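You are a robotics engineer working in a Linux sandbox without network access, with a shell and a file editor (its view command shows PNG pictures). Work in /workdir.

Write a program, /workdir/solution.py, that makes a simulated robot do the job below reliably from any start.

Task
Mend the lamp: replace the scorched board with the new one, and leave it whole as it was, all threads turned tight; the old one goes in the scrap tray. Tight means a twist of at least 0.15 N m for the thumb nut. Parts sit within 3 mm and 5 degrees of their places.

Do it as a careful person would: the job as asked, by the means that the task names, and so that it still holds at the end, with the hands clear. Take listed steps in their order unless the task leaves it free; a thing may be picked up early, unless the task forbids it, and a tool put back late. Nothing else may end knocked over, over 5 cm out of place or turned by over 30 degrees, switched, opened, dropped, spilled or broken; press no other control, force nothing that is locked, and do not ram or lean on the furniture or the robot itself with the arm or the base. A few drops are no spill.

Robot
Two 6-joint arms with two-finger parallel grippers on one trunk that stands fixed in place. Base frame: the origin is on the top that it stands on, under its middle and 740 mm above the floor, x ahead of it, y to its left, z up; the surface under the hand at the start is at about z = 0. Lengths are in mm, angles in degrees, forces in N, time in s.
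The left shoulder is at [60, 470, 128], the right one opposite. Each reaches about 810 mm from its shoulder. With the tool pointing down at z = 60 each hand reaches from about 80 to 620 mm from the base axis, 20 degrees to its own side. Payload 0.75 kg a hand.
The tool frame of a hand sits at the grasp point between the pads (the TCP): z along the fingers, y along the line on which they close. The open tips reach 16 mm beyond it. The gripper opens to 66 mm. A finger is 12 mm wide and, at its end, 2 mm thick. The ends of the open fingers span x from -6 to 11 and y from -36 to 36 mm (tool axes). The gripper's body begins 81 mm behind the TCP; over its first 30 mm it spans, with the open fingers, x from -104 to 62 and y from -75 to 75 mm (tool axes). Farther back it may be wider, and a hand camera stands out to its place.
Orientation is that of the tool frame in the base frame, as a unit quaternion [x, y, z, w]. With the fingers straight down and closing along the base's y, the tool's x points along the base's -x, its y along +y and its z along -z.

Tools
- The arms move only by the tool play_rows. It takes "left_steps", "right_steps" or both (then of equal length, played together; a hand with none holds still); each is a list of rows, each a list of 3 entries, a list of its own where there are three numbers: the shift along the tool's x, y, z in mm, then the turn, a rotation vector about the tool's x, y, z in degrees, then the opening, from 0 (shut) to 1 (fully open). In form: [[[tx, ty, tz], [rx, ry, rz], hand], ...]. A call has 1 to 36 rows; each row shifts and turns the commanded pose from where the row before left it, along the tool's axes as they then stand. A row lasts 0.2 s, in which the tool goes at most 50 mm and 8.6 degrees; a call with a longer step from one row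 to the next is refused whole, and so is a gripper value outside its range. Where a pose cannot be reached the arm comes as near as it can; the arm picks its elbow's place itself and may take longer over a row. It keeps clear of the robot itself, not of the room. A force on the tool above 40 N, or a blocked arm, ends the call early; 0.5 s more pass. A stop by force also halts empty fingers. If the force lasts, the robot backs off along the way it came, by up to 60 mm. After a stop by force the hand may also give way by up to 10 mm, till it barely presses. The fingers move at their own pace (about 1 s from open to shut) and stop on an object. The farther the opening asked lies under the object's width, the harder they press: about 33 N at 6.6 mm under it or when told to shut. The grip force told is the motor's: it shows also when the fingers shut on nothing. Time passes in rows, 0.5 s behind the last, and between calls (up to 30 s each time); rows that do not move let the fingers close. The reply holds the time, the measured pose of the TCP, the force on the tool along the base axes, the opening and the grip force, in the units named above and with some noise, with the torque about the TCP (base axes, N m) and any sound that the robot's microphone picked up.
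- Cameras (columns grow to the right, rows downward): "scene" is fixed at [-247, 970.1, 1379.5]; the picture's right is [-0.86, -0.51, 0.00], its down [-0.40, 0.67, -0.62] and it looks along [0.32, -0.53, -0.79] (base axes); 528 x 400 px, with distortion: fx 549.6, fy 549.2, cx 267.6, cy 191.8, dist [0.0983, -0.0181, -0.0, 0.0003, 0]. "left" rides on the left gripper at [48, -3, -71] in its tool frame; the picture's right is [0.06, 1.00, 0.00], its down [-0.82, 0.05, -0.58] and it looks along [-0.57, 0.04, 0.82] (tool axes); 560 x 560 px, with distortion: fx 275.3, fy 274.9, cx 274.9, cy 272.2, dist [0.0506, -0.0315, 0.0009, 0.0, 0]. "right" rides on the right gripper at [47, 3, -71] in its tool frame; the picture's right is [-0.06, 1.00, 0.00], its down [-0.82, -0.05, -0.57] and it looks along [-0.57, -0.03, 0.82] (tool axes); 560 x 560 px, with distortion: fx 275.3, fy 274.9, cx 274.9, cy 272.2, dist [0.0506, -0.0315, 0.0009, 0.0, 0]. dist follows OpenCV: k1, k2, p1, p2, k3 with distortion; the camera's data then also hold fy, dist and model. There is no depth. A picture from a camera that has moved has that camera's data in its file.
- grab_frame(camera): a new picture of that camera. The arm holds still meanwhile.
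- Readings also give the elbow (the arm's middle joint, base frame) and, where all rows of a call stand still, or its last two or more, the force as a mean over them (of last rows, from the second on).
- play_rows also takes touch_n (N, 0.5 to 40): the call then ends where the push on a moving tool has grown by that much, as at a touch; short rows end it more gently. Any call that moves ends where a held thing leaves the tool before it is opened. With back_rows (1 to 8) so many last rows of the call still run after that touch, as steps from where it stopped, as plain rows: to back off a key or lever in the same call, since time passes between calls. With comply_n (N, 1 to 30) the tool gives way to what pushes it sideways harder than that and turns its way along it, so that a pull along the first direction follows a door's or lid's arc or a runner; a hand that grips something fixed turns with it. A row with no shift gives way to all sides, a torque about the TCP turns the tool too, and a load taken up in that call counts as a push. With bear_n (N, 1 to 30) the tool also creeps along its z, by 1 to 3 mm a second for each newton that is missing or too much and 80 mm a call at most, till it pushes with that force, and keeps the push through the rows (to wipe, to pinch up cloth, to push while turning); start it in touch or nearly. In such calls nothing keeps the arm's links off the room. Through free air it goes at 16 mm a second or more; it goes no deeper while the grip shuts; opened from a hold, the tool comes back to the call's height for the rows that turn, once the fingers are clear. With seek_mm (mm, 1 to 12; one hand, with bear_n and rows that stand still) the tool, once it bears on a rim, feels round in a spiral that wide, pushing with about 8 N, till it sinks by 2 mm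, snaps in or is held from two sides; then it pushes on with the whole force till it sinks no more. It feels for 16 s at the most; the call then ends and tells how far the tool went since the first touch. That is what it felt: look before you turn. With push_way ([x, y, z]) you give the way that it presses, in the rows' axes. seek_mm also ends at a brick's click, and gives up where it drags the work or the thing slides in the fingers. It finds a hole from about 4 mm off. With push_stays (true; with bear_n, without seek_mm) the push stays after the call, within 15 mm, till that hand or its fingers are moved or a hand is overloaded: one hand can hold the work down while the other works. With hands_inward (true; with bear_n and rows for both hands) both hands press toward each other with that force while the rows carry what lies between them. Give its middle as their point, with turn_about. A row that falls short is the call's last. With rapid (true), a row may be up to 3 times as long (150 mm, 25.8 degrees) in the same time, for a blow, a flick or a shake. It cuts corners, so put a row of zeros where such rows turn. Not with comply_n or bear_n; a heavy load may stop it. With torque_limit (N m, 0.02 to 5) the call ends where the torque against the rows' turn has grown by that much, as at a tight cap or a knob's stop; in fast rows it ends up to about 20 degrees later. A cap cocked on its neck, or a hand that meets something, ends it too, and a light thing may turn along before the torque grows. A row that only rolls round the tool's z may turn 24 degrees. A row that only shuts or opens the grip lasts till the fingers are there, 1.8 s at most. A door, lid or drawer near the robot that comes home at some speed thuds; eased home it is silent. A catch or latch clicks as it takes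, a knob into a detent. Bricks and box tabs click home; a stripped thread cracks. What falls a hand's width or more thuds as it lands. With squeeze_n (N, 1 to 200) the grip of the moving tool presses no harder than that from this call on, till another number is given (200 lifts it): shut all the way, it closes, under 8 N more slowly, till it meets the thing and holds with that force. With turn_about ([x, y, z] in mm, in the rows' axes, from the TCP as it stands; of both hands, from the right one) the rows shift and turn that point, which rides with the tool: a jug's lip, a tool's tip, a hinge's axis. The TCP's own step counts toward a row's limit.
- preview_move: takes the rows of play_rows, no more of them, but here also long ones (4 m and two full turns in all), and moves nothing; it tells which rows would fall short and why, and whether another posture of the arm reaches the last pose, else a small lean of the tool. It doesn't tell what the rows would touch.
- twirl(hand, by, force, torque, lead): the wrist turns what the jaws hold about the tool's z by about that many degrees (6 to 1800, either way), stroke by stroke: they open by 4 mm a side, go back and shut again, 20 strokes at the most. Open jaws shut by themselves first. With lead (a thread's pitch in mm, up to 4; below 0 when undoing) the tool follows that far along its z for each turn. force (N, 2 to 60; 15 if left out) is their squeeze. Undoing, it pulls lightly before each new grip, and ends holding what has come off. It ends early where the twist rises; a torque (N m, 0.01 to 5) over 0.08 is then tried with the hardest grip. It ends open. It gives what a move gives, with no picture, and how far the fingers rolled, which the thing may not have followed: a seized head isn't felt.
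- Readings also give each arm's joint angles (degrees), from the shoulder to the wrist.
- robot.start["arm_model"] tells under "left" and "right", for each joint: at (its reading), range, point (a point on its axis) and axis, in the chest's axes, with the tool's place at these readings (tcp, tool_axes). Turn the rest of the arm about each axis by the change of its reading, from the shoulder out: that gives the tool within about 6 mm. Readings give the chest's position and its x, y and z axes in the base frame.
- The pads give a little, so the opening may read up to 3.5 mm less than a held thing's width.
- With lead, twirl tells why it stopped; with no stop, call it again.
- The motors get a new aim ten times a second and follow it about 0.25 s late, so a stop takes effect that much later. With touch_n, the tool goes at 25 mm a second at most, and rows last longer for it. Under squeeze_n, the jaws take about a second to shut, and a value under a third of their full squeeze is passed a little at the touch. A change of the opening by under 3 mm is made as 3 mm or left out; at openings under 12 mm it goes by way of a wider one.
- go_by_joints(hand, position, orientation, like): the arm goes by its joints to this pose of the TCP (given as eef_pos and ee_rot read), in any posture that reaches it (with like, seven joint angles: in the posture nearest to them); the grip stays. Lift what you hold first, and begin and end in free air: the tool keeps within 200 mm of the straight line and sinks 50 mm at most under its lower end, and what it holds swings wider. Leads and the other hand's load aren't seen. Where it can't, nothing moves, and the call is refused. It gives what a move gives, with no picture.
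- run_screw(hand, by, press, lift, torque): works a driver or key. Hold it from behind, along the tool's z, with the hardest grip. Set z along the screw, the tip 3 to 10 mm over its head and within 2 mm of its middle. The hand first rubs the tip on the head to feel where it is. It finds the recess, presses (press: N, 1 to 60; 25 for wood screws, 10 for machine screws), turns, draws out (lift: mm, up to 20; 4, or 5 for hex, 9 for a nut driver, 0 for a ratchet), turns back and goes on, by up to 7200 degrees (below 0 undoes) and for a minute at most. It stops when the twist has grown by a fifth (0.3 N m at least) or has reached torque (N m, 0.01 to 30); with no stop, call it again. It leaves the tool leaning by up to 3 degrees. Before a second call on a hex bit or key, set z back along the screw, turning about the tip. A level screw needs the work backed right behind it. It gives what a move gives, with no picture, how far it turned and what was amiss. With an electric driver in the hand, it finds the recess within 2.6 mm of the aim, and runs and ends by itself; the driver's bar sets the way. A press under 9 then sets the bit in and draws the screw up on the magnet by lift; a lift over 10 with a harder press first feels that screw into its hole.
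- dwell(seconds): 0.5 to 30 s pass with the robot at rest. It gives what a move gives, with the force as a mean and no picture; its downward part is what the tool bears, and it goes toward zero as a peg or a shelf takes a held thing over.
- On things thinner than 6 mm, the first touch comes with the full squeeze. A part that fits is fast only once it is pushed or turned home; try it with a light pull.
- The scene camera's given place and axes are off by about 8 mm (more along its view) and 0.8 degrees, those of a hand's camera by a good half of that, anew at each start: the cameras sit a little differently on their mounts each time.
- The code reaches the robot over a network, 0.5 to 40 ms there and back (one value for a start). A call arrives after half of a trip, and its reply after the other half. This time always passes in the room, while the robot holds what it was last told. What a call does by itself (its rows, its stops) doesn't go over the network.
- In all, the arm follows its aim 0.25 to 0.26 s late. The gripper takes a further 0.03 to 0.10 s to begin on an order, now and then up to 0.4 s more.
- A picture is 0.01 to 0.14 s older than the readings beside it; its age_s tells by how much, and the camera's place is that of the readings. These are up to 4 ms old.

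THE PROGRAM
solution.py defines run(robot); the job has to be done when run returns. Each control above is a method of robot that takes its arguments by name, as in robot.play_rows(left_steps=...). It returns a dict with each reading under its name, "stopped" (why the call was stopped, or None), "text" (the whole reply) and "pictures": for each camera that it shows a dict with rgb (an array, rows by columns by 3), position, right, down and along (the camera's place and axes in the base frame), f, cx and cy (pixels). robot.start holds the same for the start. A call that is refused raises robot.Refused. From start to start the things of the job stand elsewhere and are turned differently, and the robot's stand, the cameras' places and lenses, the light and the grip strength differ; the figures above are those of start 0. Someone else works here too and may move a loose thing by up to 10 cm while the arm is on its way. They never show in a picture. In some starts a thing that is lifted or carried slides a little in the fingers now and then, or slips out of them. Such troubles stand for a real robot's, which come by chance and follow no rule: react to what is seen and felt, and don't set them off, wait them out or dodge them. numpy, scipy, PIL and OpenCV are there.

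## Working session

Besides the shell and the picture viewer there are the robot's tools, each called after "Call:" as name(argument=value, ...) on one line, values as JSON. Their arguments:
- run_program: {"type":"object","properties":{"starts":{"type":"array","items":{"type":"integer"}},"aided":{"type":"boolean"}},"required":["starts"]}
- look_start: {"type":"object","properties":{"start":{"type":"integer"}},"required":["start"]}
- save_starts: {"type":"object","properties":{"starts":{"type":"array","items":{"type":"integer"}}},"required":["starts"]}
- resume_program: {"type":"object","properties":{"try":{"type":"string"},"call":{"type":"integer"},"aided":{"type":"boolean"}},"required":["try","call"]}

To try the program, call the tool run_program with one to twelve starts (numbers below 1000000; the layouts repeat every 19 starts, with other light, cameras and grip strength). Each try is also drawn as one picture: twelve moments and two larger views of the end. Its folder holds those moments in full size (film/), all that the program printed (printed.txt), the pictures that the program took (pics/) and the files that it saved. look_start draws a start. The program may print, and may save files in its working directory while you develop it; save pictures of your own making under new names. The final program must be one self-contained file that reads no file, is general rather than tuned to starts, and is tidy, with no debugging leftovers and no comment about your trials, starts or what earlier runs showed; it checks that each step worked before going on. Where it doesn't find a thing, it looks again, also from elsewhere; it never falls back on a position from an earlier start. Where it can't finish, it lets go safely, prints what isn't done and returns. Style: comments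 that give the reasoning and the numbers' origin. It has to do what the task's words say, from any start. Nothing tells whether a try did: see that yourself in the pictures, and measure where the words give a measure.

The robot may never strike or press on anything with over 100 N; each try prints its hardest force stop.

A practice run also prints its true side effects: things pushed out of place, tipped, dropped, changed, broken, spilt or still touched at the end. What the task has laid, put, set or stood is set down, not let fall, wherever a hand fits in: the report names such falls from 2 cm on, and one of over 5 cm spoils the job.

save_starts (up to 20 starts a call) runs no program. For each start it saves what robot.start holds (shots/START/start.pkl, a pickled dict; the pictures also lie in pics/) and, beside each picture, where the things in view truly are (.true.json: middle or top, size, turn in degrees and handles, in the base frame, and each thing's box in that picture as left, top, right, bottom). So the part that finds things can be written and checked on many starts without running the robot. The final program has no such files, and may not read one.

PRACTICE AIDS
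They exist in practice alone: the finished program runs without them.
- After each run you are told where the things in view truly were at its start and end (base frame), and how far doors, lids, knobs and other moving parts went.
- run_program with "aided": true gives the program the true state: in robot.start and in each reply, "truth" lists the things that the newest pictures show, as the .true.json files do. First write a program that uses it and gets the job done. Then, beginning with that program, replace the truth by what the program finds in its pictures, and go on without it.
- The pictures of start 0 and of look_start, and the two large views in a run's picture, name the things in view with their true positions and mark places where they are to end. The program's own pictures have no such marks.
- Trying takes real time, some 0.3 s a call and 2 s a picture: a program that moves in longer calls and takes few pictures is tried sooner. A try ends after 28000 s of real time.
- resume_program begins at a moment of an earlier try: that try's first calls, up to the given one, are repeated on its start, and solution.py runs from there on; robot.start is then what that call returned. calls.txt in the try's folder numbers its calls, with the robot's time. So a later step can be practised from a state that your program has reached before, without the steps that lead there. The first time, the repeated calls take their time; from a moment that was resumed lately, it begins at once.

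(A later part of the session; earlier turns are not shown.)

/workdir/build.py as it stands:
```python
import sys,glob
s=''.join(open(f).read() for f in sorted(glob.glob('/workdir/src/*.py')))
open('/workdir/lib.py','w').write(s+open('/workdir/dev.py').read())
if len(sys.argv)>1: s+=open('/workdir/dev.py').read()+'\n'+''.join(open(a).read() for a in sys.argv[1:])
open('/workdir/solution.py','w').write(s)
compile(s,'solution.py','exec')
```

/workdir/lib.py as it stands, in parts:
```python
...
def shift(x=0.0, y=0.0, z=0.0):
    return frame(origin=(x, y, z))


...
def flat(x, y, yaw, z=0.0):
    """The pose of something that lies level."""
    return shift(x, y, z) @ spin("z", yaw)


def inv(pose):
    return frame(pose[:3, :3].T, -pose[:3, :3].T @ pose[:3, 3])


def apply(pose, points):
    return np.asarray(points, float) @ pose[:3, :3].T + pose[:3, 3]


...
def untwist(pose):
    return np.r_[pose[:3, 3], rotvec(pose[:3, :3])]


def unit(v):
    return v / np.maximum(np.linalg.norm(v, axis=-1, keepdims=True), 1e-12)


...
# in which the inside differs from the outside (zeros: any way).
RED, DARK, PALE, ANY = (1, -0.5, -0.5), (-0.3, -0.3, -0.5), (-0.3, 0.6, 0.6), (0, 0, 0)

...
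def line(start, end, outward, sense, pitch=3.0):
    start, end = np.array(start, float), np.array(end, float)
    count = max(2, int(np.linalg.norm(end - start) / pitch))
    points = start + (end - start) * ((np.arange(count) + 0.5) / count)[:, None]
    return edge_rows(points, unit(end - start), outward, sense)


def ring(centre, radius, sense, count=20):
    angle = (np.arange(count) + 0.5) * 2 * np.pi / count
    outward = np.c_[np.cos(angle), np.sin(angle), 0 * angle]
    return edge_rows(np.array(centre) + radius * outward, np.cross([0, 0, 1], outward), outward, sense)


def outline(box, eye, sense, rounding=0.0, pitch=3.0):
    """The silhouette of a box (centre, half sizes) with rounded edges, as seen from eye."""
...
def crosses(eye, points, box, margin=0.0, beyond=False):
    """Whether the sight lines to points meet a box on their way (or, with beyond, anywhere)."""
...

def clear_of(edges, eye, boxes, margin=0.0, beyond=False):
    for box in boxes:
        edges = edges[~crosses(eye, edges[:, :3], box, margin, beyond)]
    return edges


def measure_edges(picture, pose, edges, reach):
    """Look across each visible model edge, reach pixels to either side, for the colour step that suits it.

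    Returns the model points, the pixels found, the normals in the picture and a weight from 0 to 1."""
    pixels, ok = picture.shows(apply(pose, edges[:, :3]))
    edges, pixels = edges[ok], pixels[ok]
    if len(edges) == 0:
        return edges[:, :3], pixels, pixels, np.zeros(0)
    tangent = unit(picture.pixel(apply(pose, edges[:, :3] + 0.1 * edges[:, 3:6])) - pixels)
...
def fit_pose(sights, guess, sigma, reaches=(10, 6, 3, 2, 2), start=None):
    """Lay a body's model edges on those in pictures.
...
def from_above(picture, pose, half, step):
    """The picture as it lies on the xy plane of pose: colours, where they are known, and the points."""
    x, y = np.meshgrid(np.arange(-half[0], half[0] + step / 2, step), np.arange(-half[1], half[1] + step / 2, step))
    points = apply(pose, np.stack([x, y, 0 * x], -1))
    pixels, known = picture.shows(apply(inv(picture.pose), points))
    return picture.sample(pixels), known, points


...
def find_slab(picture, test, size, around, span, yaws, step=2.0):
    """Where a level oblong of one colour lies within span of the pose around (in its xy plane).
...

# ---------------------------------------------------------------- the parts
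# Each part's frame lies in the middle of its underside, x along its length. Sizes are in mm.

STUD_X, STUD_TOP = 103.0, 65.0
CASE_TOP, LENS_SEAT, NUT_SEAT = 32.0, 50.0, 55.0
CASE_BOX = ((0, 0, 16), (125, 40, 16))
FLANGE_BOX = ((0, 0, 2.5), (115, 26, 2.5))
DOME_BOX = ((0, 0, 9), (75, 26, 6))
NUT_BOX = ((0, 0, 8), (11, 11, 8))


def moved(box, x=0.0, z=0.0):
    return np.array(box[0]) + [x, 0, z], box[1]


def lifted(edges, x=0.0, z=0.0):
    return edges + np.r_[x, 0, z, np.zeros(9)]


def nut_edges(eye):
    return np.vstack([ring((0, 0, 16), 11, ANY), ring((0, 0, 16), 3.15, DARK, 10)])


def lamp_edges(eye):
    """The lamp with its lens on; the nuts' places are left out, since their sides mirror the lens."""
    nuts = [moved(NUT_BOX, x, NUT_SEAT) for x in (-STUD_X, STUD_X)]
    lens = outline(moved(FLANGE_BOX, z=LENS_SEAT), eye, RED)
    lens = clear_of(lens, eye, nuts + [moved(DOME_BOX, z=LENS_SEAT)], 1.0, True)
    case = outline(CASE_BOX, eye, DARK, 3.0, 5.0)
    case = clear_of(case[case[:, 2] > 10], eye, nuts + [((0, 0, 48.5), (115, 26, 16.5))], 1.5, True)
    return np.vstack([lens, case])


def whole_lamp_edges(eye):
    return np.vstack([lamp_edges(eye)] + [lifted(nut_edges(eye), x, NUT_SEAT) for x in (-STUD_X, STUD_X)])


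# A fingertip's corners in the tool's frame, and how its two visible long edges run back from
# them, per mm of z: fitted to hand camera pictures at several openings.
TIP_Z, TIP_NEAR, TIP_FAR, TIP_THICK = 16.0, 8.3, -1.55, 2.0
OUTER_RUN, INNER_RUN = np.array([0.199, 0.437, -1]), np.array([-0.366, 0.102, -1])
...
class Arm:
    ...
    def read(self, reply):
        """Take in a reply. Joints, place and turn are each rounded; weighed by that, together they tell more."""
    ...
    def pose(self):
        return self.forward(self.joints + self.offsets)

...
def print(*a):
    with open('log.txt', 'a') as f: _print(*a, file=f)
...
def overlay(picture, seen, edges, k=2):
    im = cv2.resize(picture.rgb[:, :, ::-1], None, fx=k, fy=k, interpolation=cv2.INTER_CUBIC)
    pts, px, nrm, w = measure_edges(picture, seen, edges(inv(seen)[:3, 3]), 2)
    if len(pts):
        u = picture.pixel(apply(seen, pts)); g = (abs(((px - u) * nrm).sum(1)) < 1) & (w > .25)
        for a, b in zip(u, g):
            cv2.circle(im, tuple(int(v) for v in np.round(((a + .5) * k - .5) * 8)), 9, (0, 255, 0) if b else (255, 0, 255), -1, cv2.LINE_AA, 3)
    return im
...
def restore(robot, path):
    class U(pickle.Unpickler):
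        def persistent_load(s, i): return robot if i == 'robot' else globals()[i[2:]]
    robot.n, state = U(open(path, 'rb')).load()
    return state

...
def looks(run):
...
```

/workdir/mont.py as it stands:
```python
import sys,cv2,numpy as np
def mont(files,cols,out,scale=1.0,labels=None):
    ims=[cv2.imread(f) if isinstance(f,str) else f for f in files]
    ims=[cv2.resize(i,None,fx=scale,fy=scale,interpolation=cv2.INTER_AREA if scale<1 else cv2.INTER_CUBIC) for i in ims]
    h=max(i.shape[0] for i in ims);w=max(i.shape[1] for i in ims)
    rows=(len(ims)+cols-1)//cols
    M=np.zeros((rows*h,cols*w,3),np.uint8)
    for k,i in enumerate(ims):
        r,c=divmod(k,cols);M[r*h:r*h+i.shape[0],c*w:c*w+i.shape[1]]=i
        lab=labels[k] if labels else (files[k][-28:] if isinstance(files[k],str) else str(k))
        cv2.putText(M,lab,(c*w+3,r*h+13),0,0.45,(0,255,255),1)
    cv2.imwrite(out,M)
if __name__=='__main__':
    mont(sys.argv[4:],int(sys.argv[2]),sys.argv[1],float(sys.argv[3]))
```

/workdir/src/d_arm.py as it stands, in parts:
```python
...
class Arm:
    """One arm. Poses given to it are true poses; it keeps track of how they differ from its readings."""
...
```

View /workdir/v/a.png

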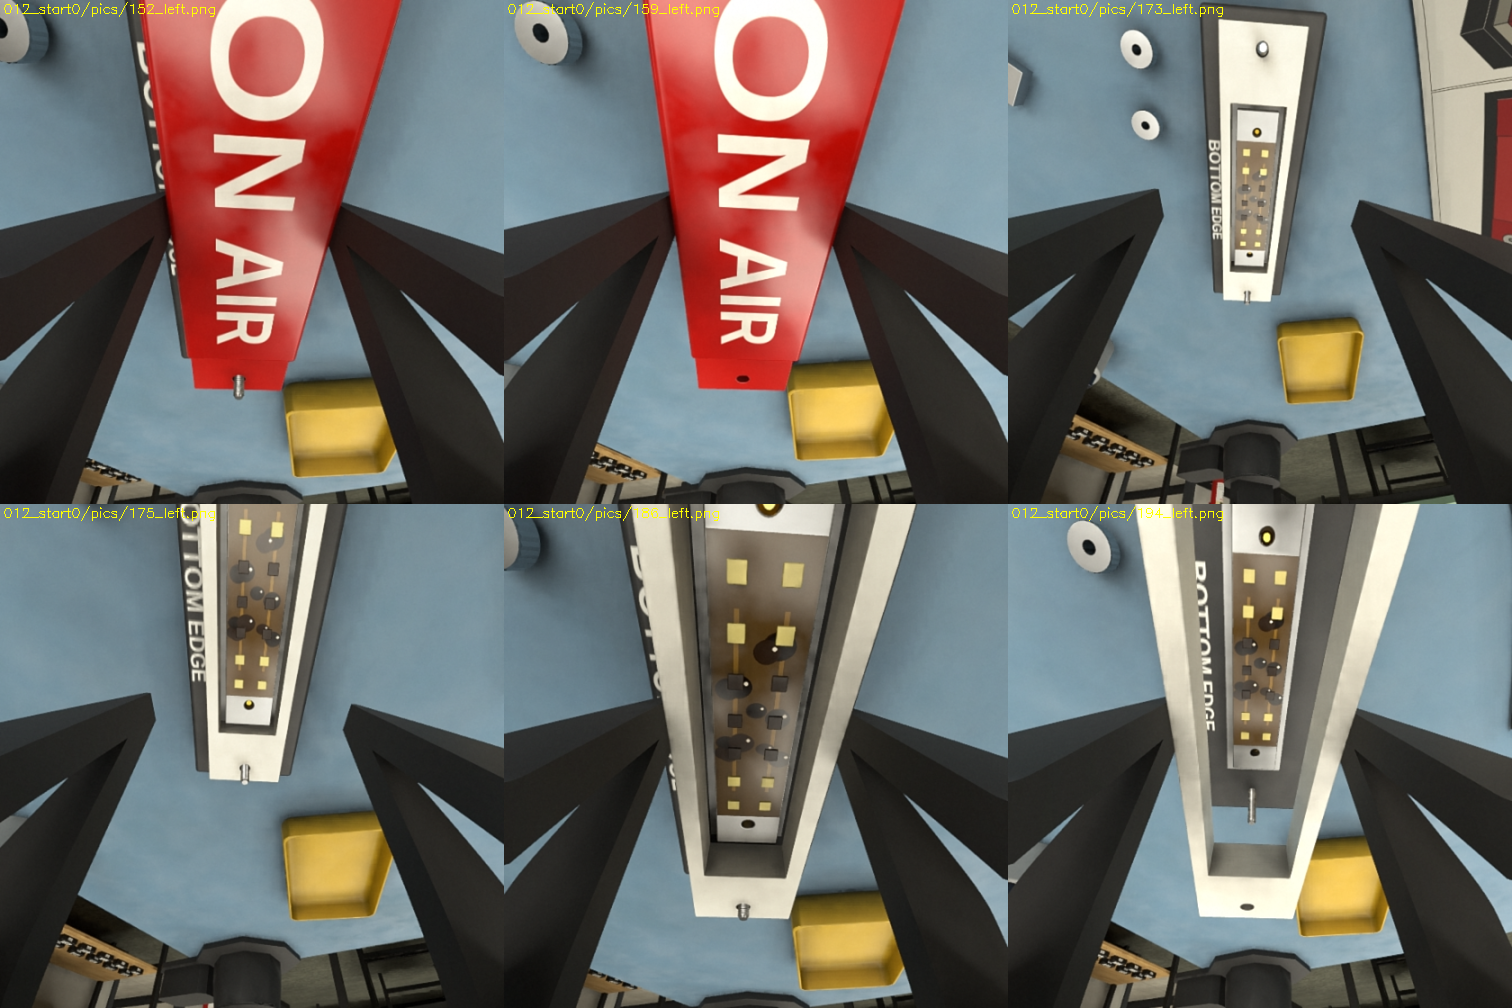

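View /workdir/v/b.png

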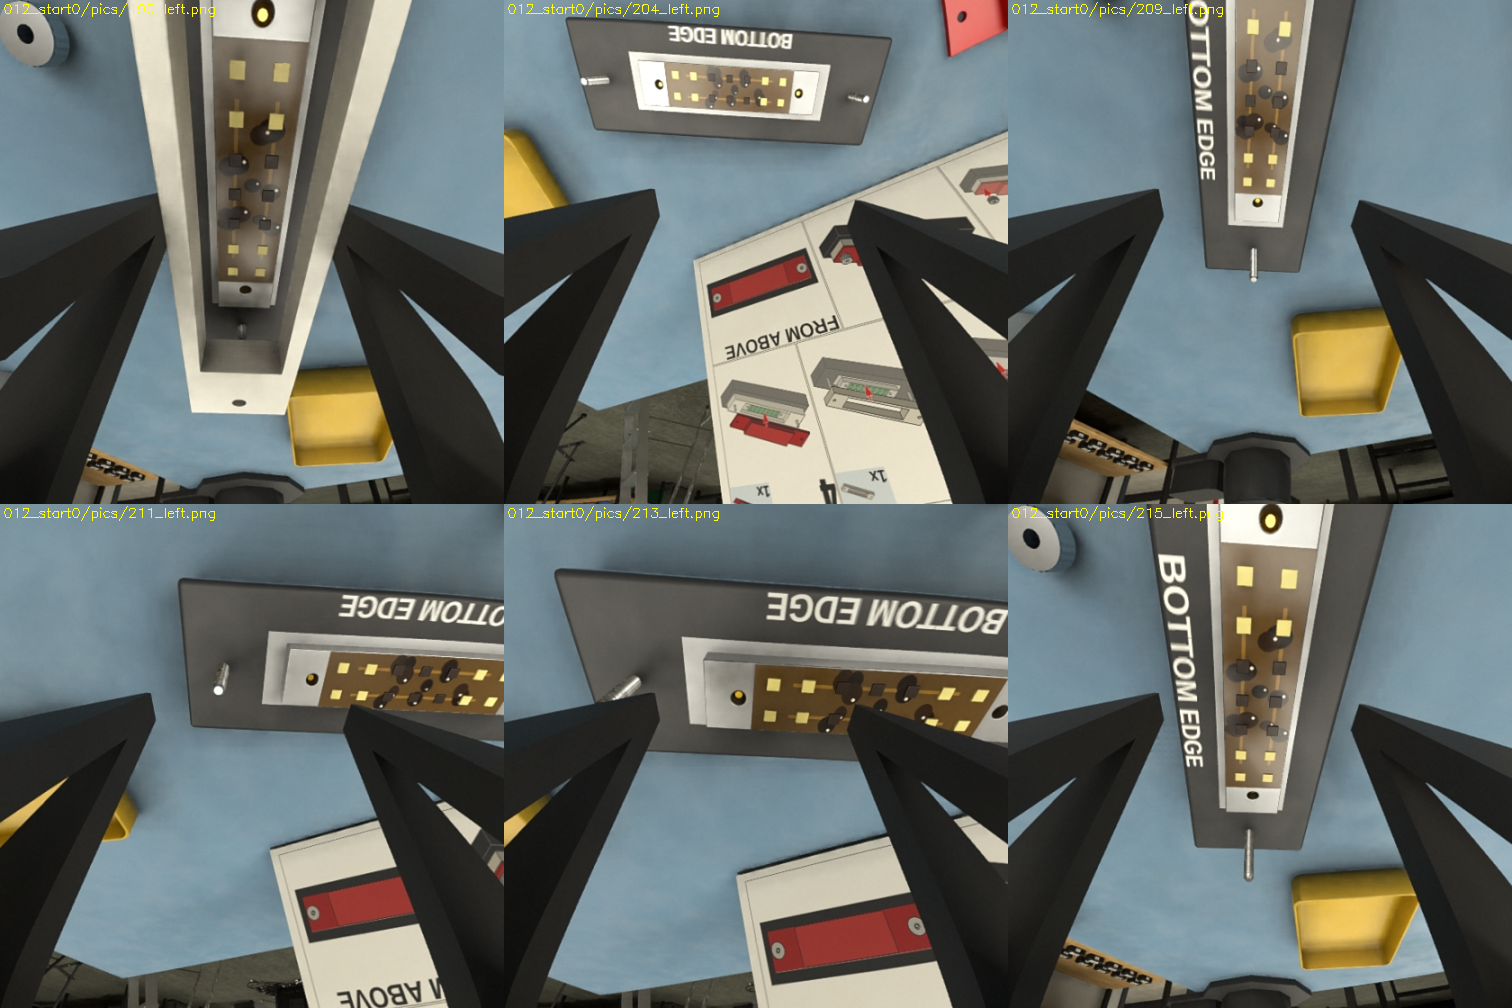

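```bash
cd /workdir && cat > t4.py <<'EOF'
from lib import *
from mont import mont
P={int(os.path.basename(p.file)[:3]):p for p in looks('runs/012_start0')}
class Rb: pass
rb=Rb();L,R,lamp=restore(rb,'runs/012_start0/ck_open.pkl') if 0 else (None,None,None)
lamp=flat(363.2,104.6,-120.6)
def case_edges(eye):
    e=outline(CASE_BOX,eye,DARK,3.0,5.0)
    return e[e[:,2]>10]
def rect(p,pose,z,half=(130,45),step=.2):
    rgb,k,_=from_above(p,pose@shift(z=z),half,step)
    im=np.ascontiguousarray(rgb[::-1,:,::-1].astype(np.uint8))
    for x in range(-int(half[0]/10)*10,int(half[0])+1,10):
        u=int(round((x+half[0])/step));cv2.line(im,(u,0),(u,8),(0,0,255));cv2.putText(im,str(x),(u-12,22),0,.35,(0,0,255))
    for y in range(-int(half[1]/10)*10,int(half[1])+1,10):
        v=int(round((half[1]-y)/step));cv2.line(im,(0,v),(8,v),(0,0,255));cv2.putText(im,str(y),(10,v+4),0,.35,(0,0,255))
    return im
if __name__=='__main__':
    ims=[]
    for n,z in((206,32),(206,44),(204,44),(173,50)):
        p=P[n];f=fit_pose([(p,p.pose,case_edges)],lamp,(5,5,1,.3,.3,2));print(n,f.share,f.count,untwist(inv(lamp)@f.pose)*D)
        ims.append(rect(p,f.pose,z,(130,42),.2))
    mont(ims,1,'v/a.png',1)
EOF
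python3 t4.py
```

```text
206 0.991869918699187 122 [ 4.02 -6.47  0.25  0.03 -0.03 -0.06]
206 0.991869918699187 122 [ 4.02 -6.47  0.25  0.03 -0.03 -0.06]
204 0.46774193548387094 58 [ 3.81 -5.15  0.18 -0.02 -0.05  0.61]
173 0.9344262295081968 114 [ 3.8  -6.3   0.07  0.01 -0.08 -0.03]
```

View /workdir/v/a.png

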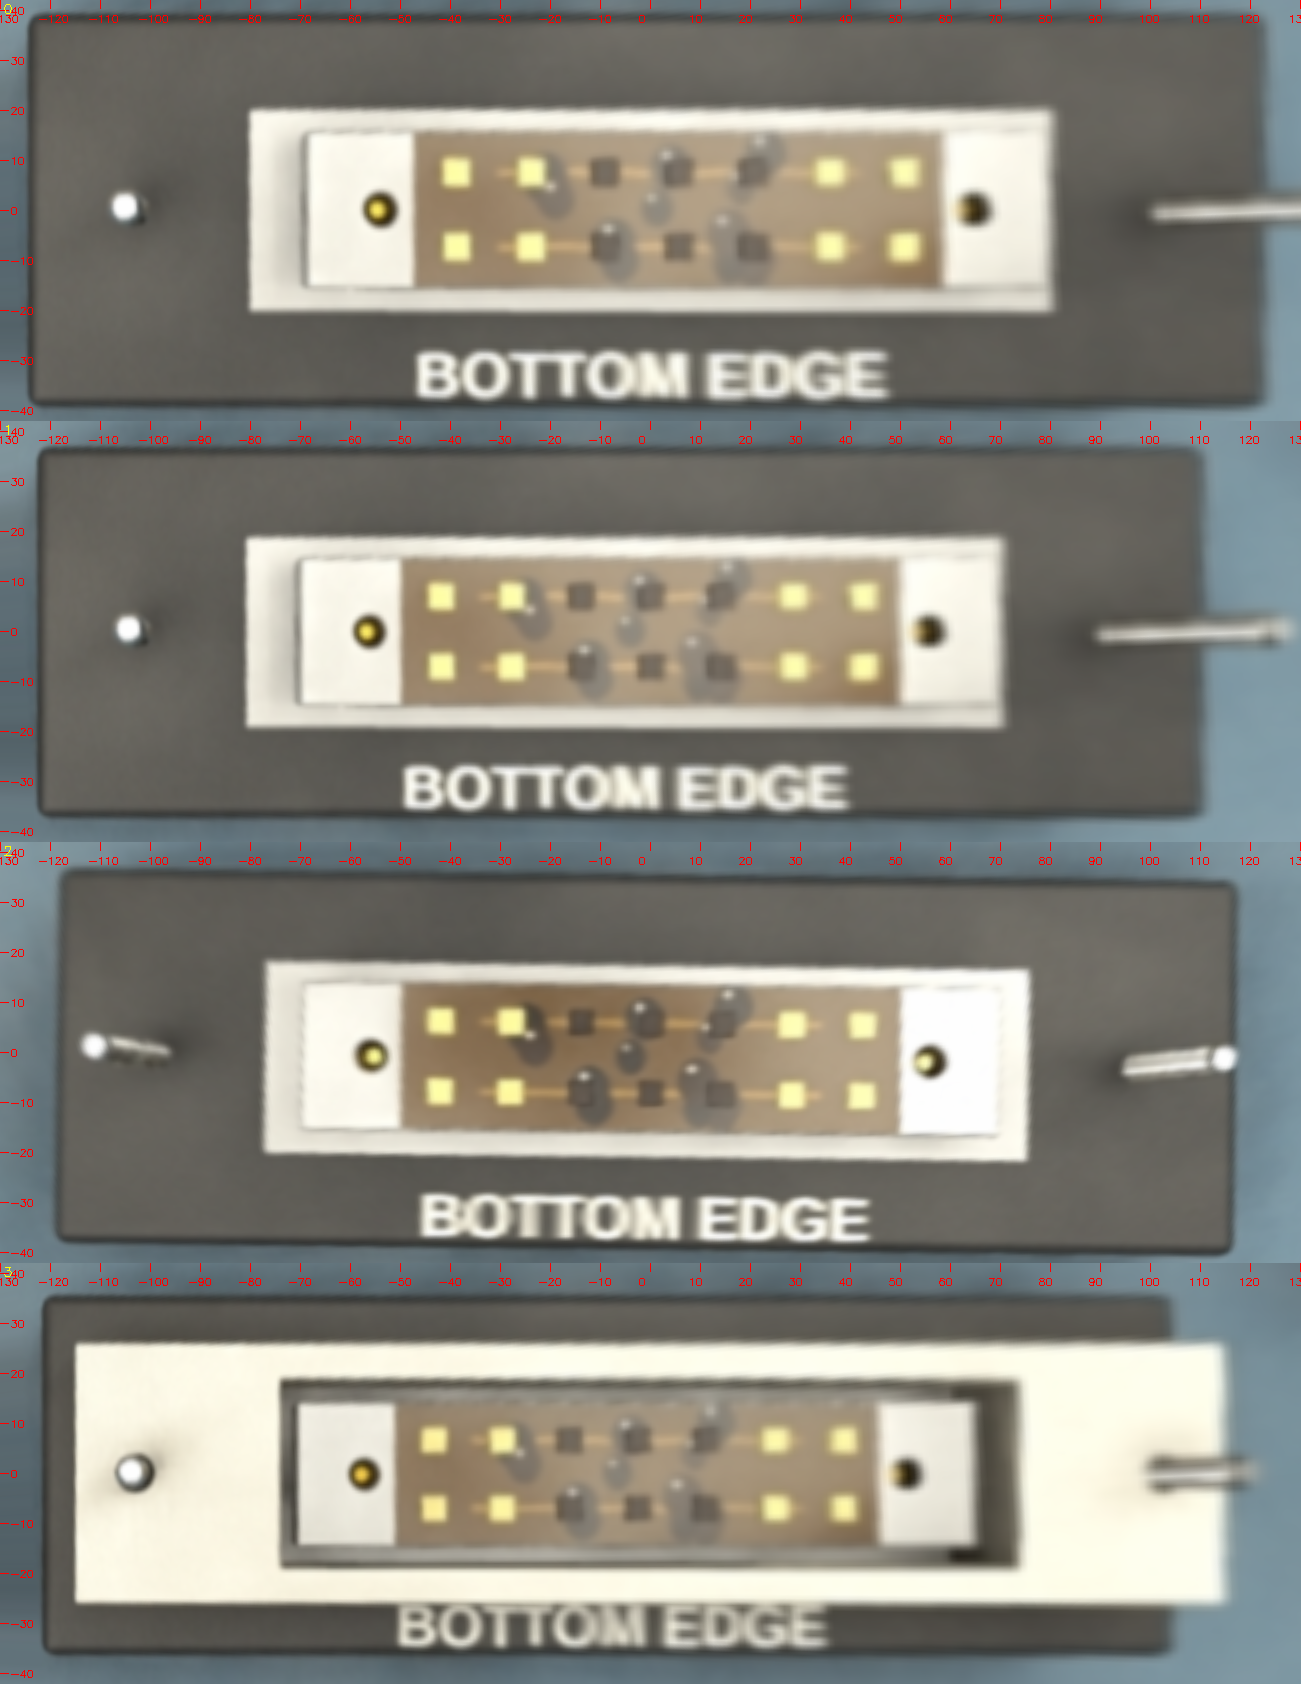

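```bash
cd /workdir
cat > t5.py <<'EOF'
from t4 import *
lamp=flat(363.2,104.6,-120.6)@flat(4,-6.4,0)
ims=[]
for n,z in((17,65),(148,65),(22,65),(17,55)):
    p=P[n]
    if n<30:
        g,sc=find_slab(p,is_red,(230,52),lamp@shift(z=58),60,np.arange(-12,13,2))
        f=fit_pose([(p,p.pose,whole_lamp_edges)],g@shift(z=-58),(10,10,10,4,4,4),(16,10,6,3,2,2))
    else: f=fit_pose([(p,p.pose,lamp_edges)],lamp,(5,5,1,.3,.3,2))
    print(n,f.share,f.count,(inv(f.pose)@p.pose)[:3,3])
    ims.append(rect(p,f.pose,z,(120,32),.16))
mont(ims,1,'v/a.png',1)
mont([P[k].file for k in (150,166,168,200,202,171)],3,'v/b.png',.9)
EOF
python3 t5.py
```

```text
17 0.9950738916256158 202 [ 39.31 -19.78 231.34]
148 1.0 101 [-41.7   -4.49 182.14]
22 0.9935064935064936 153 [-76.69 -19.21 221.2 ]
17 0.9950738916256158 202 [ 39.31 -19.78 231.34]
```

View /workdir/v/a.png

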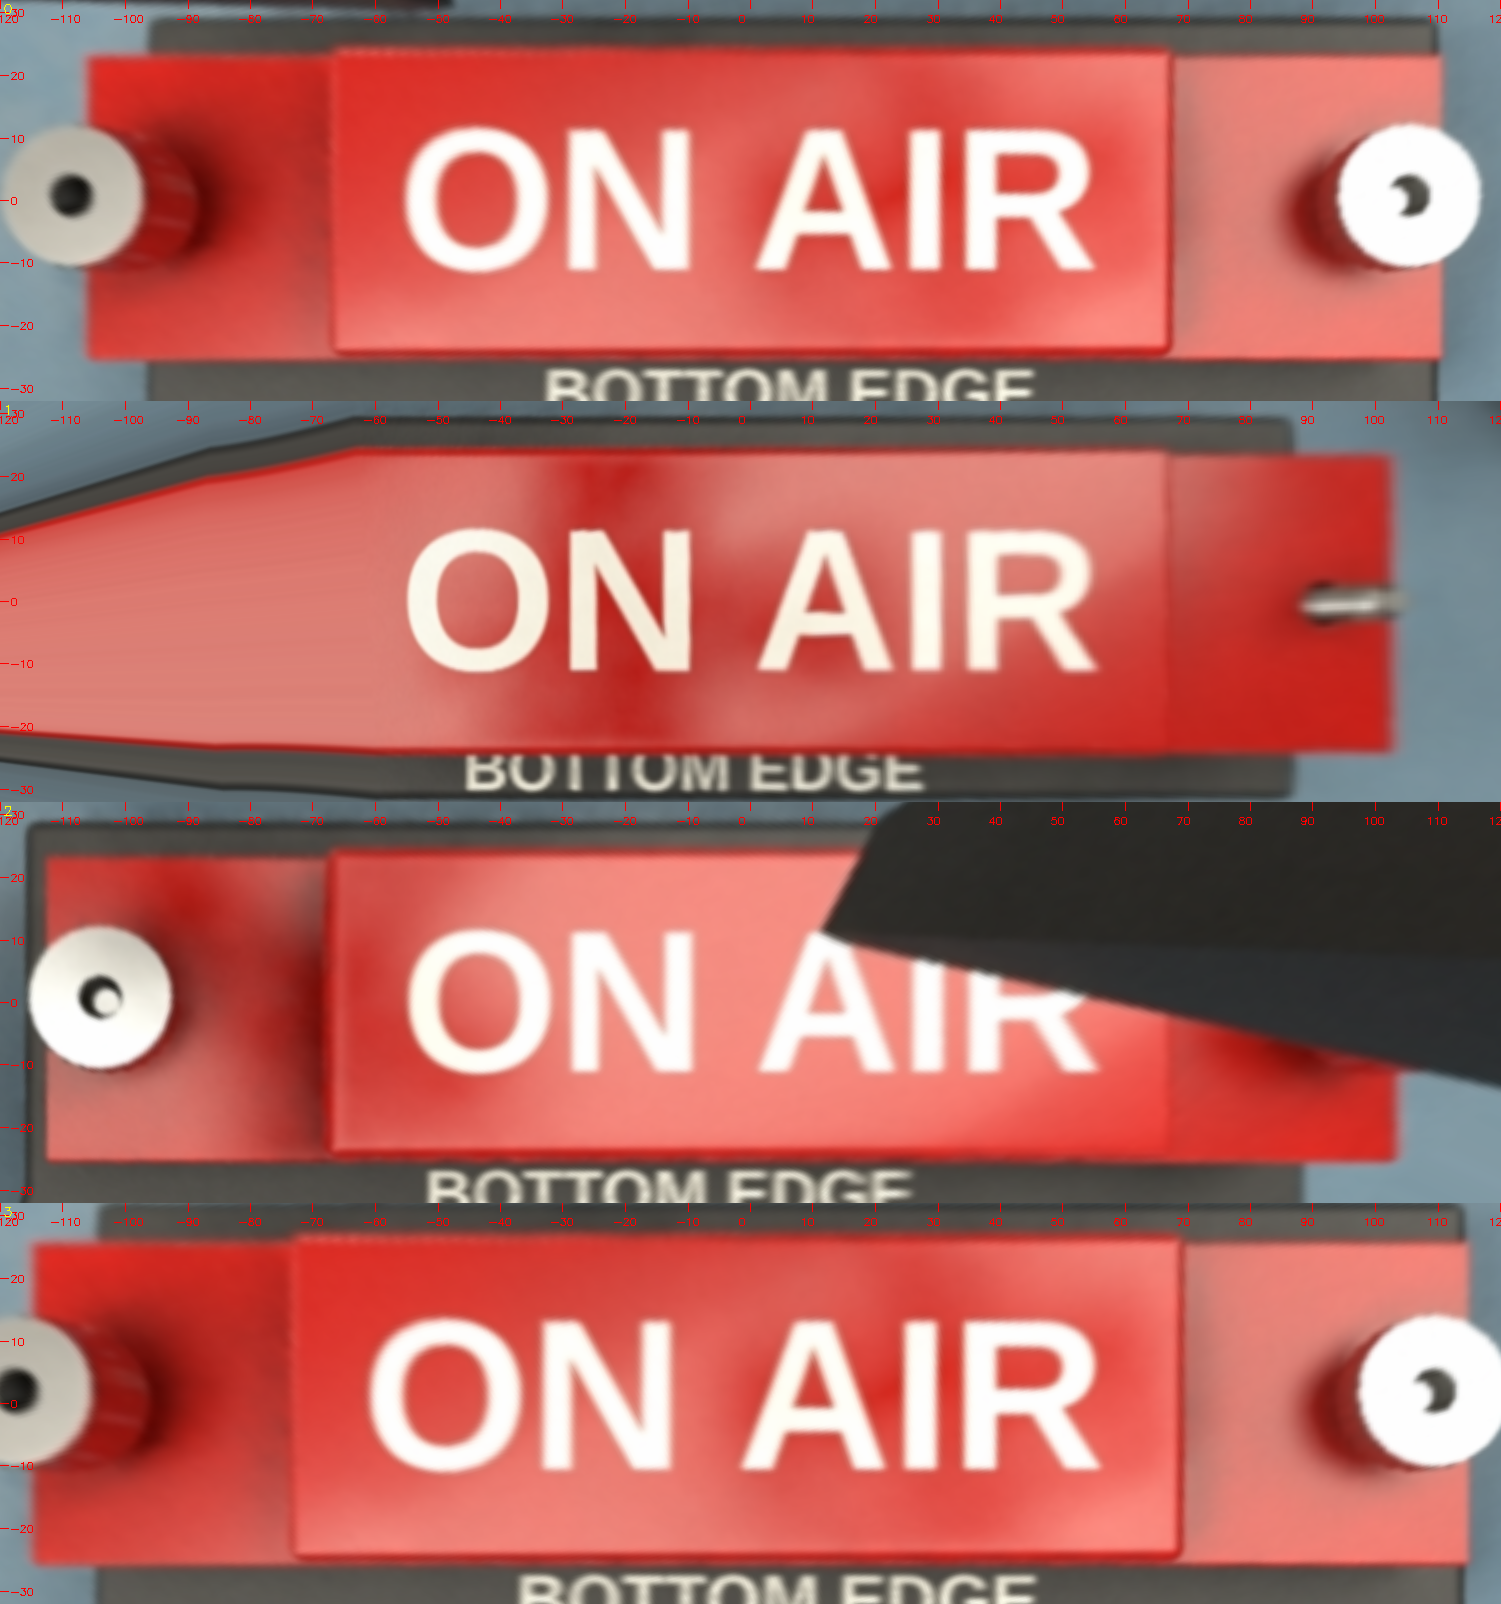

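View /workdir/v/b.png

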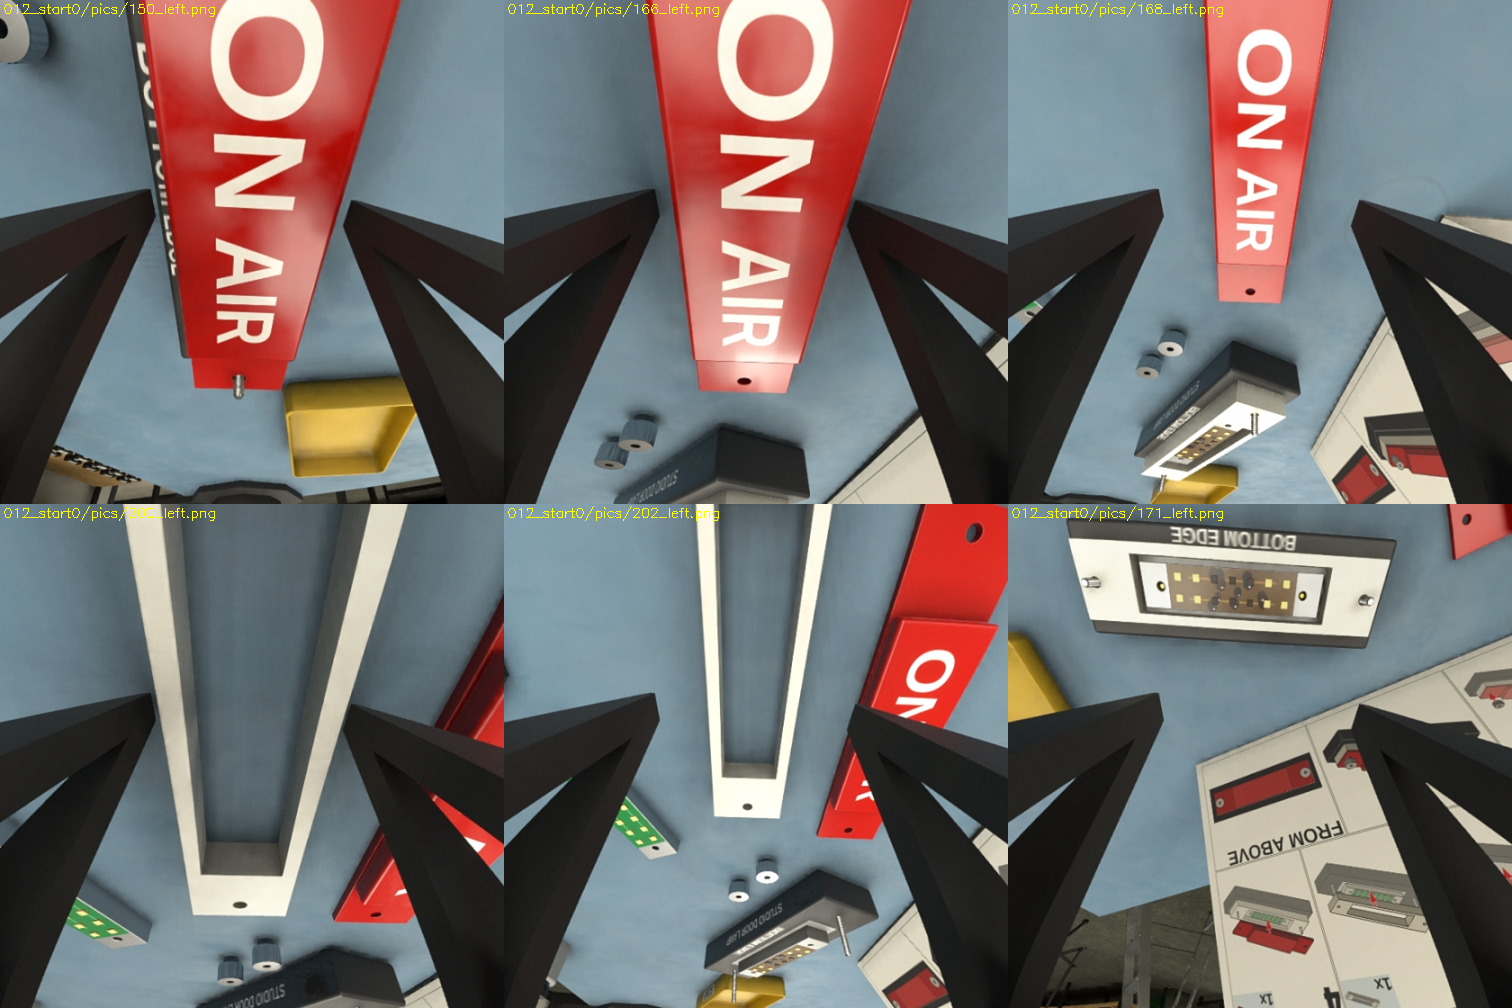

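```bash
cd /workdir && tail -n 2 runs/012_start0/calls.txt && python3 - <<'EOF'
old=open('src/c_parts.py').read()
fingers=old[old.index("# A fingertip's corners"):]
new='''

# ---------------------------------------------------------------- the parts
# Each part's frame lies in the middle of its underside, x along its length. The sizes (mm) were
# measured in hand camera pictures. A box is its centre and its half sizes.

STUD_X, STUD_TOP, PIN_X, PIN_TOP, CASE_TOP = 103.0, 65.0, 56.0, 42.0, 32.0
CASE_BOX = ((0, 0, 16), (125, 40, 16))
BOARD_BOX = ((0, 0, 6), (70, 15, 6))
REFLECTOR_BOX = ((0, 0, 9), (115, 26, 9))
REFLECTOR_BARS = ([((0, y, 9), (115, 3.5, 9)) for y in (-22.5, 22.5)]
                  + [((x, 0, 9), (20.5, 26, 9)) for x in (-94.5, 94.5)])
FLANGE_BOX = ((0, 0, 2.5), (115, 26, 2.5))
DOME_BOX = ((0, 0, 9), (68, 25, 6))
NUT_BOX = ((0, 0, 8), (11, 11, 8))
TRAY_BOX = ((0, 0, 14), (100, 60, 14))
TRAY_FLOOR = 4.0


def oblong(half_x, half_y, z, sense, pitch=3.0):
    """The four edges of a level oblong."""
    return np.vstack([line((side * half_x, -half_y, z), (side * half_x, half_y, z), (side, 0, 0), sense, pitch / 2)
                      for side in (-1, 1)]
                     + [line((-half_x, side * half_y, z), (half_x, side * half_y, z), (0, side, 0), sense, pitch)
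                        for side in (-1, 1)])


def placed(edges, pose):
    rotation = pose[:3, :3].T
    return np.hstack([apply(pose, edges[:, :3]), edges[:, 3:6] @ rotation, edges[:, 6:9] @ rotation, edges[:, 9:]])


def unhidden(edges, eye, covers, margin=1.5, beyond=False):
    """Those edges that none of the covers, each a pose and its boxes, hides."""
    for pose, boxes in covers:
        for box in boxes:
            edges = edges[~crosses(apply(inv(pose), eye), apply(inv(pose), edges[:, :3]), box, margin, beyond)]
    return edges


def nut_edges(eye):
    return np.vstack([ring((0, 0, 16), 11, ANY), ring((0, 0, 16), 3.2, DARK, 10)])


def board_edges(eye):
    """The coloured middle, the pale ends and their holes: the same on the new and on the scorched board."""
    ends = outline(BOARD_BOX, eye, ANY)
    return np.vstack([oblong(50, 15, 12, ANY), ends[(abs(ends[:, 0]) > 52) & (ends[:, 2] > 11)]]
                     + [ring((x, 0, 12), 3.3, DARK, 10) for x in (-PIN_X, PIN_X)])


def reflector_edges(eye):
    """The white top face; its sides and the window's walls are always darker."""
    return np.vstack([oblong(115, 26, 18, BRIGHT, 5.0), oblong(74, 19, 18, DARK, 5.0)])


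def lens_edges(eye):
    """The flange against its surroundings, and the upright strokes of ON AIR, which pin it lengthwise."""
    flange = unhidden(outline(FLANGE_BOX, eye, RED), eye, [(np.eye(4), [DOME_BOX])], 0.3, True)
    strokes = [line((x, -10, 15), (x, 10, 15), (side, 0, 0), PALE, 2.0)
               for x, side in ((-29.0, -1), (-9.4, 1), (25.4, -1), (30.3, 1), (34.7, -1))]
    return np.vstack([flange, ring((-43.6, 0, 15), 11.5, PALE)] + strokes)


def case_edges(eye):
    edges = outline(CASE_BOX, eye, DARK, 3.0, 5.0)
    return np.vstack([edges[edges[:, 2] > 10], oblong(80, 20, CASE_TOP, BRIGHT, 5.0)])


def stud_edges(eye):
    """The flat end of an M6 stud and its two flanks, as they show over the lens."""
    across = unit(np.cross([0, 0, 1], eye))
    return np.vstack([ring((0, 0, STUD_TOP), 2.1, ANY, 10)]
                     + [line(side * 3 * across + [0, 0, 58], side * 3 * across + [0, 0, 64], side * across, PALE, 1.2)
                        for side in (-1, 1)])


def tray_edges(eye):
    edges = outline(TRAY_BOX, eye, YELLOW, 0.0, 5.0)
    return edges[(edges[:, 2] > 27) & (np.minimum(100 - abs(edges[:, 0]), 60) + np.minimum(60 - abs(edges[:, 1]), 100) > 14)]


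'''
open('src/c_parts.py','w').write(new+fingers)
s=open('src/b_vision.py').read()
s=s.replace("RED, DARK, PALE, ANY = (1, -0.5, -0.5), (-0.3, -0.3, -0.5), (-0.3, 0.6, 0.6), (0, 0, 0)","RED, YELLOW, PALE = (1, -0.5, -0.5), (0.5, 0.2, -0.7), (-0.3, 0.6, 0.6)\nDARK, BRIGHT, ANY = (-0.3, -0.3, -0.5), (0.5, 0.3, 0.2), (0, 0, 0)")
a=s.index('def clear_of');b=s.index('def measure_edges')
s=s[:a]+s[b:]
open('src/b_vision.py','w').write(s)
EOF
python3 build.py; cat > t5.py <<'EOF'
from lib import *
from mont import mont
P={int(os.path.basename(p.file)[:3]):p for p in looks('runs/012_start0')}
lamp=flat(363.2,104.6,-120.6)@flat(4,-6.4,0)
ims=[]
def go(n,edges,guess,sig=(5,5,1,.3,.3,2),show=True,hand=False):
    p=P[n];f=fit_pose([(p,p.pose,edges)],guess,sig)
    sd=np.sqrt(np.diag(np.linalg.inv(f.firmness+1e-6*np.eye(6))))*D
    print(n,'%.2f'%f.share,f.count,untwist(inv(guess)@f.pose)*D,'sd',sd)
    if show:ims.append(overlay(p,inv(p.pose)@f.pose,edges,1.5))
    return f.pose
def under(covers):
    return lambda eye: unhidden(case_edges(eye),eye,covers,1.5,True)
free=(6,2,4,2,4,2)
c=go(206,under([(shift(z=32),[BOARD_BOX])]),lamp)
for n in(204,209,211,213,215):go(n,under([(shift(z=32),[BOARD_BOX])]),c,show=n==215)
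print('board')
for n in(204,206,209,211,215):go(n,board_edges,c@shift(z=32),show=n in(209,215))
print('refl')
for n in(171,173,175,177,184):r=go(n,reflector_edges,c@shift(z=32),show=n==173)
h=inv(P[184].hand)@r
for n in(186,188,190,192,194):go(n,reflector_edges,P[n].hand@h,free,show=n==194)
print('lens')
l=go(148,lens_edges,c@shift(z=50),show=False);l=go(150,lens_edges,c@shift(z=50),show=False)
h=inv(P[150].hand)@l
for n in(152,154,156,159,161):go(n,lens_edges,P[n].hand@h,free,show=n==159)
print('stud')
for n,x in((75,-103),(134,103),(148,103)):go(n,stud_edges,c@shift(x),(2,2,.3,.1,.1,.1),show=n!=148)
mont(ims,3,'v/a.png',.62)
EOF
python3 t5.py
```

```text
180 300.4 s play_rows
181 300.4 s grab_frame
206 1.00 204 [-0.03 -0.09  0.34  0.03 -0.09 -0.08] sd [0.11 0.34 0.3  0.76 0.19 0.06]
204 1.00 219 [-0.06  0.21  0.02  0.03 -0.01  0.04] sd [0.12 0.27 0.23 0.58 0.24 0.05]
209 0.99 139 [-0.01  0.41 -0.24 -0.01  0.07  0.03] sd [0.26 0.24 0.32 0.55 0.27 0.08]
211 1.00 81 [-0.44  0.2  -0.32  0.    0.02  0.06] sd [0.27 0.51 1.02 0.62 0.5  0.15]
213 1.00 79 [-0.41  0.5  -0.41  0.01  0.04  0.11] sd [0.28 0.41 0.74 0.44 0.37 0.12]
215 0.99 142 [-0.5   0.36 -0.23 -0.04  0.02  0.  ] sd [0.56 0.13 0.15 0.32 0.16 0.05]
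board
204 0.88 149 [-0.05  0.13 -0.46 -0.   -0.    0.11] sd [0.13 0.61 0.68 3.07 1.86 0.16]
206 0.96 154 [ 0.12 -0.12 -0.06 -0.01  0.04 -0.11] sd [0.52 0.37 1.17 1.86 0.71 0.16]
209 0.87 95 [-0.14  0.35 -0.13 -0.01  0.03  0.01] sd [0.37 0.42 0.69 2.22 1.3  0.15]
211 0.72 67 [-0.55  0.6   0.08 -0.    0.11 -0.66] sd [0.66 0.77 1.24 2.05 0.55 0.28]
215 0.98 147 [-0.34  0.33 -0.28 -0.02  0.03 -0.02] sd [0.05 0.18 0.22 1.   0.28 0.08]
refl
171 1.00 220 [-0.06  0.02 -0.3  -0.    0.05  0.12] sd [0.14 0.22 0.2  0.76 0.26 0.05]
173 1.00 220 [-0.21  0.19 -0.58  0.   -0.06  0.01] sd [0.08 0.26 0.28 0.96 0.19 0.06]
175 0.98 134 [-0.22 -0.09 -0.55 -0.01  0.1   0.08] sd [0.3  0.21 0.42 0.77 0.3  0.09]
177 0.99 113 [-0.29  0.16 -0.52 -0.02  0.08  0.1 ] sd [0.12 0.39 0.66 0.78 0.35 0.12]
184 0.92 130 [-0.24 -0.31  0.01 -0.04  0.13 -0.01] sd [0.36 0.07 0.11 0.34 0.09 0.05]
186 0.94 132 [ 0.16  0.   -0.1  -0.04 -0.01 -0.  ] sd [0.36 0.07 0.12 0.35 0.1  0.05]
188 0.98 138 [ 0.15  0.07 -0.2  -0.05 -0.07 -0.04] sd [0.36 0.06 0.1  0.34 0.09 0.05]
190 0.99 139 [ 0.15  0.06 -0.19 -0.07 -0.07 -0.03] sd [0.36 0.06 0.1  0.34 0.09 0.05]
192 0.96 137 [ 0.16  0.06 -0.2  -0.1  -0.07 -0.04] sd [0.36 0.06 0.1  0.34 0.09 0.05]
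194 0.96 135 [ 0.07  0.06 -0.19 -0.08 -0.1  -0.04] sd [0.37 0.07 0.1  0.34 0.09 0.05]
lens
148 0.86 96 [-0.02  0.37 -0.25 -0.03  0.14 -0.04] sd [0.14 0.16 0.35 0.74 0.19 0.11]
150 0.84 86 [-0.02  0.54 -0.27 -0.07  0.17  0.01] sd [0.11 0.11 0.2  0.43 0.11 0.09]
152 0.85 87 [-0.02 -0.03  0.38 -0.09  0.06  0.  ] sd [0.11 0.11 0.2  0.41 0.11 0.09]
154 0.86 88 [-0.02 -0.02  0.38 -0.12  0.06  0.  ] sd [0.11 0.11 0.2  0.4  0.11 0.09]
156 0.86 88 [-0.02 -0.03  0.38 -0.11  0.06  0.01] sd [0.11 0.11 0.19 0.41 0.11 0.09]
159 0.85 87 [-0.01 -0.07  0.36 -0.11  0.05  0.04] sd [0.11 0.1  0.19 0.4  0.11 0.09]
161 0.83 85 [-0.01 -0.02  0.37 -0.07  0.05  0.06] sd [0.11 0.11 0.19 0.4  0.11 0.09]
stud
75 0.35 7 [-0.77  0.04  0.   -0.   -0.   -0.  ] sd [ 25.85  92.12  17.33  77.3   22.79 456.66]
134 0.25 5 [ 0.08 -1.08  0.01  0.    0.    0.  ] sd [110.44  47.14  28.48  43.58  90.08 935.06]
148 0.70 14 [-1.05 -0.4  -0.03  0.   -0.   -0.  ] sd [  65.41   17.4    28.22   15.3    32.39 1280.3 ]
```

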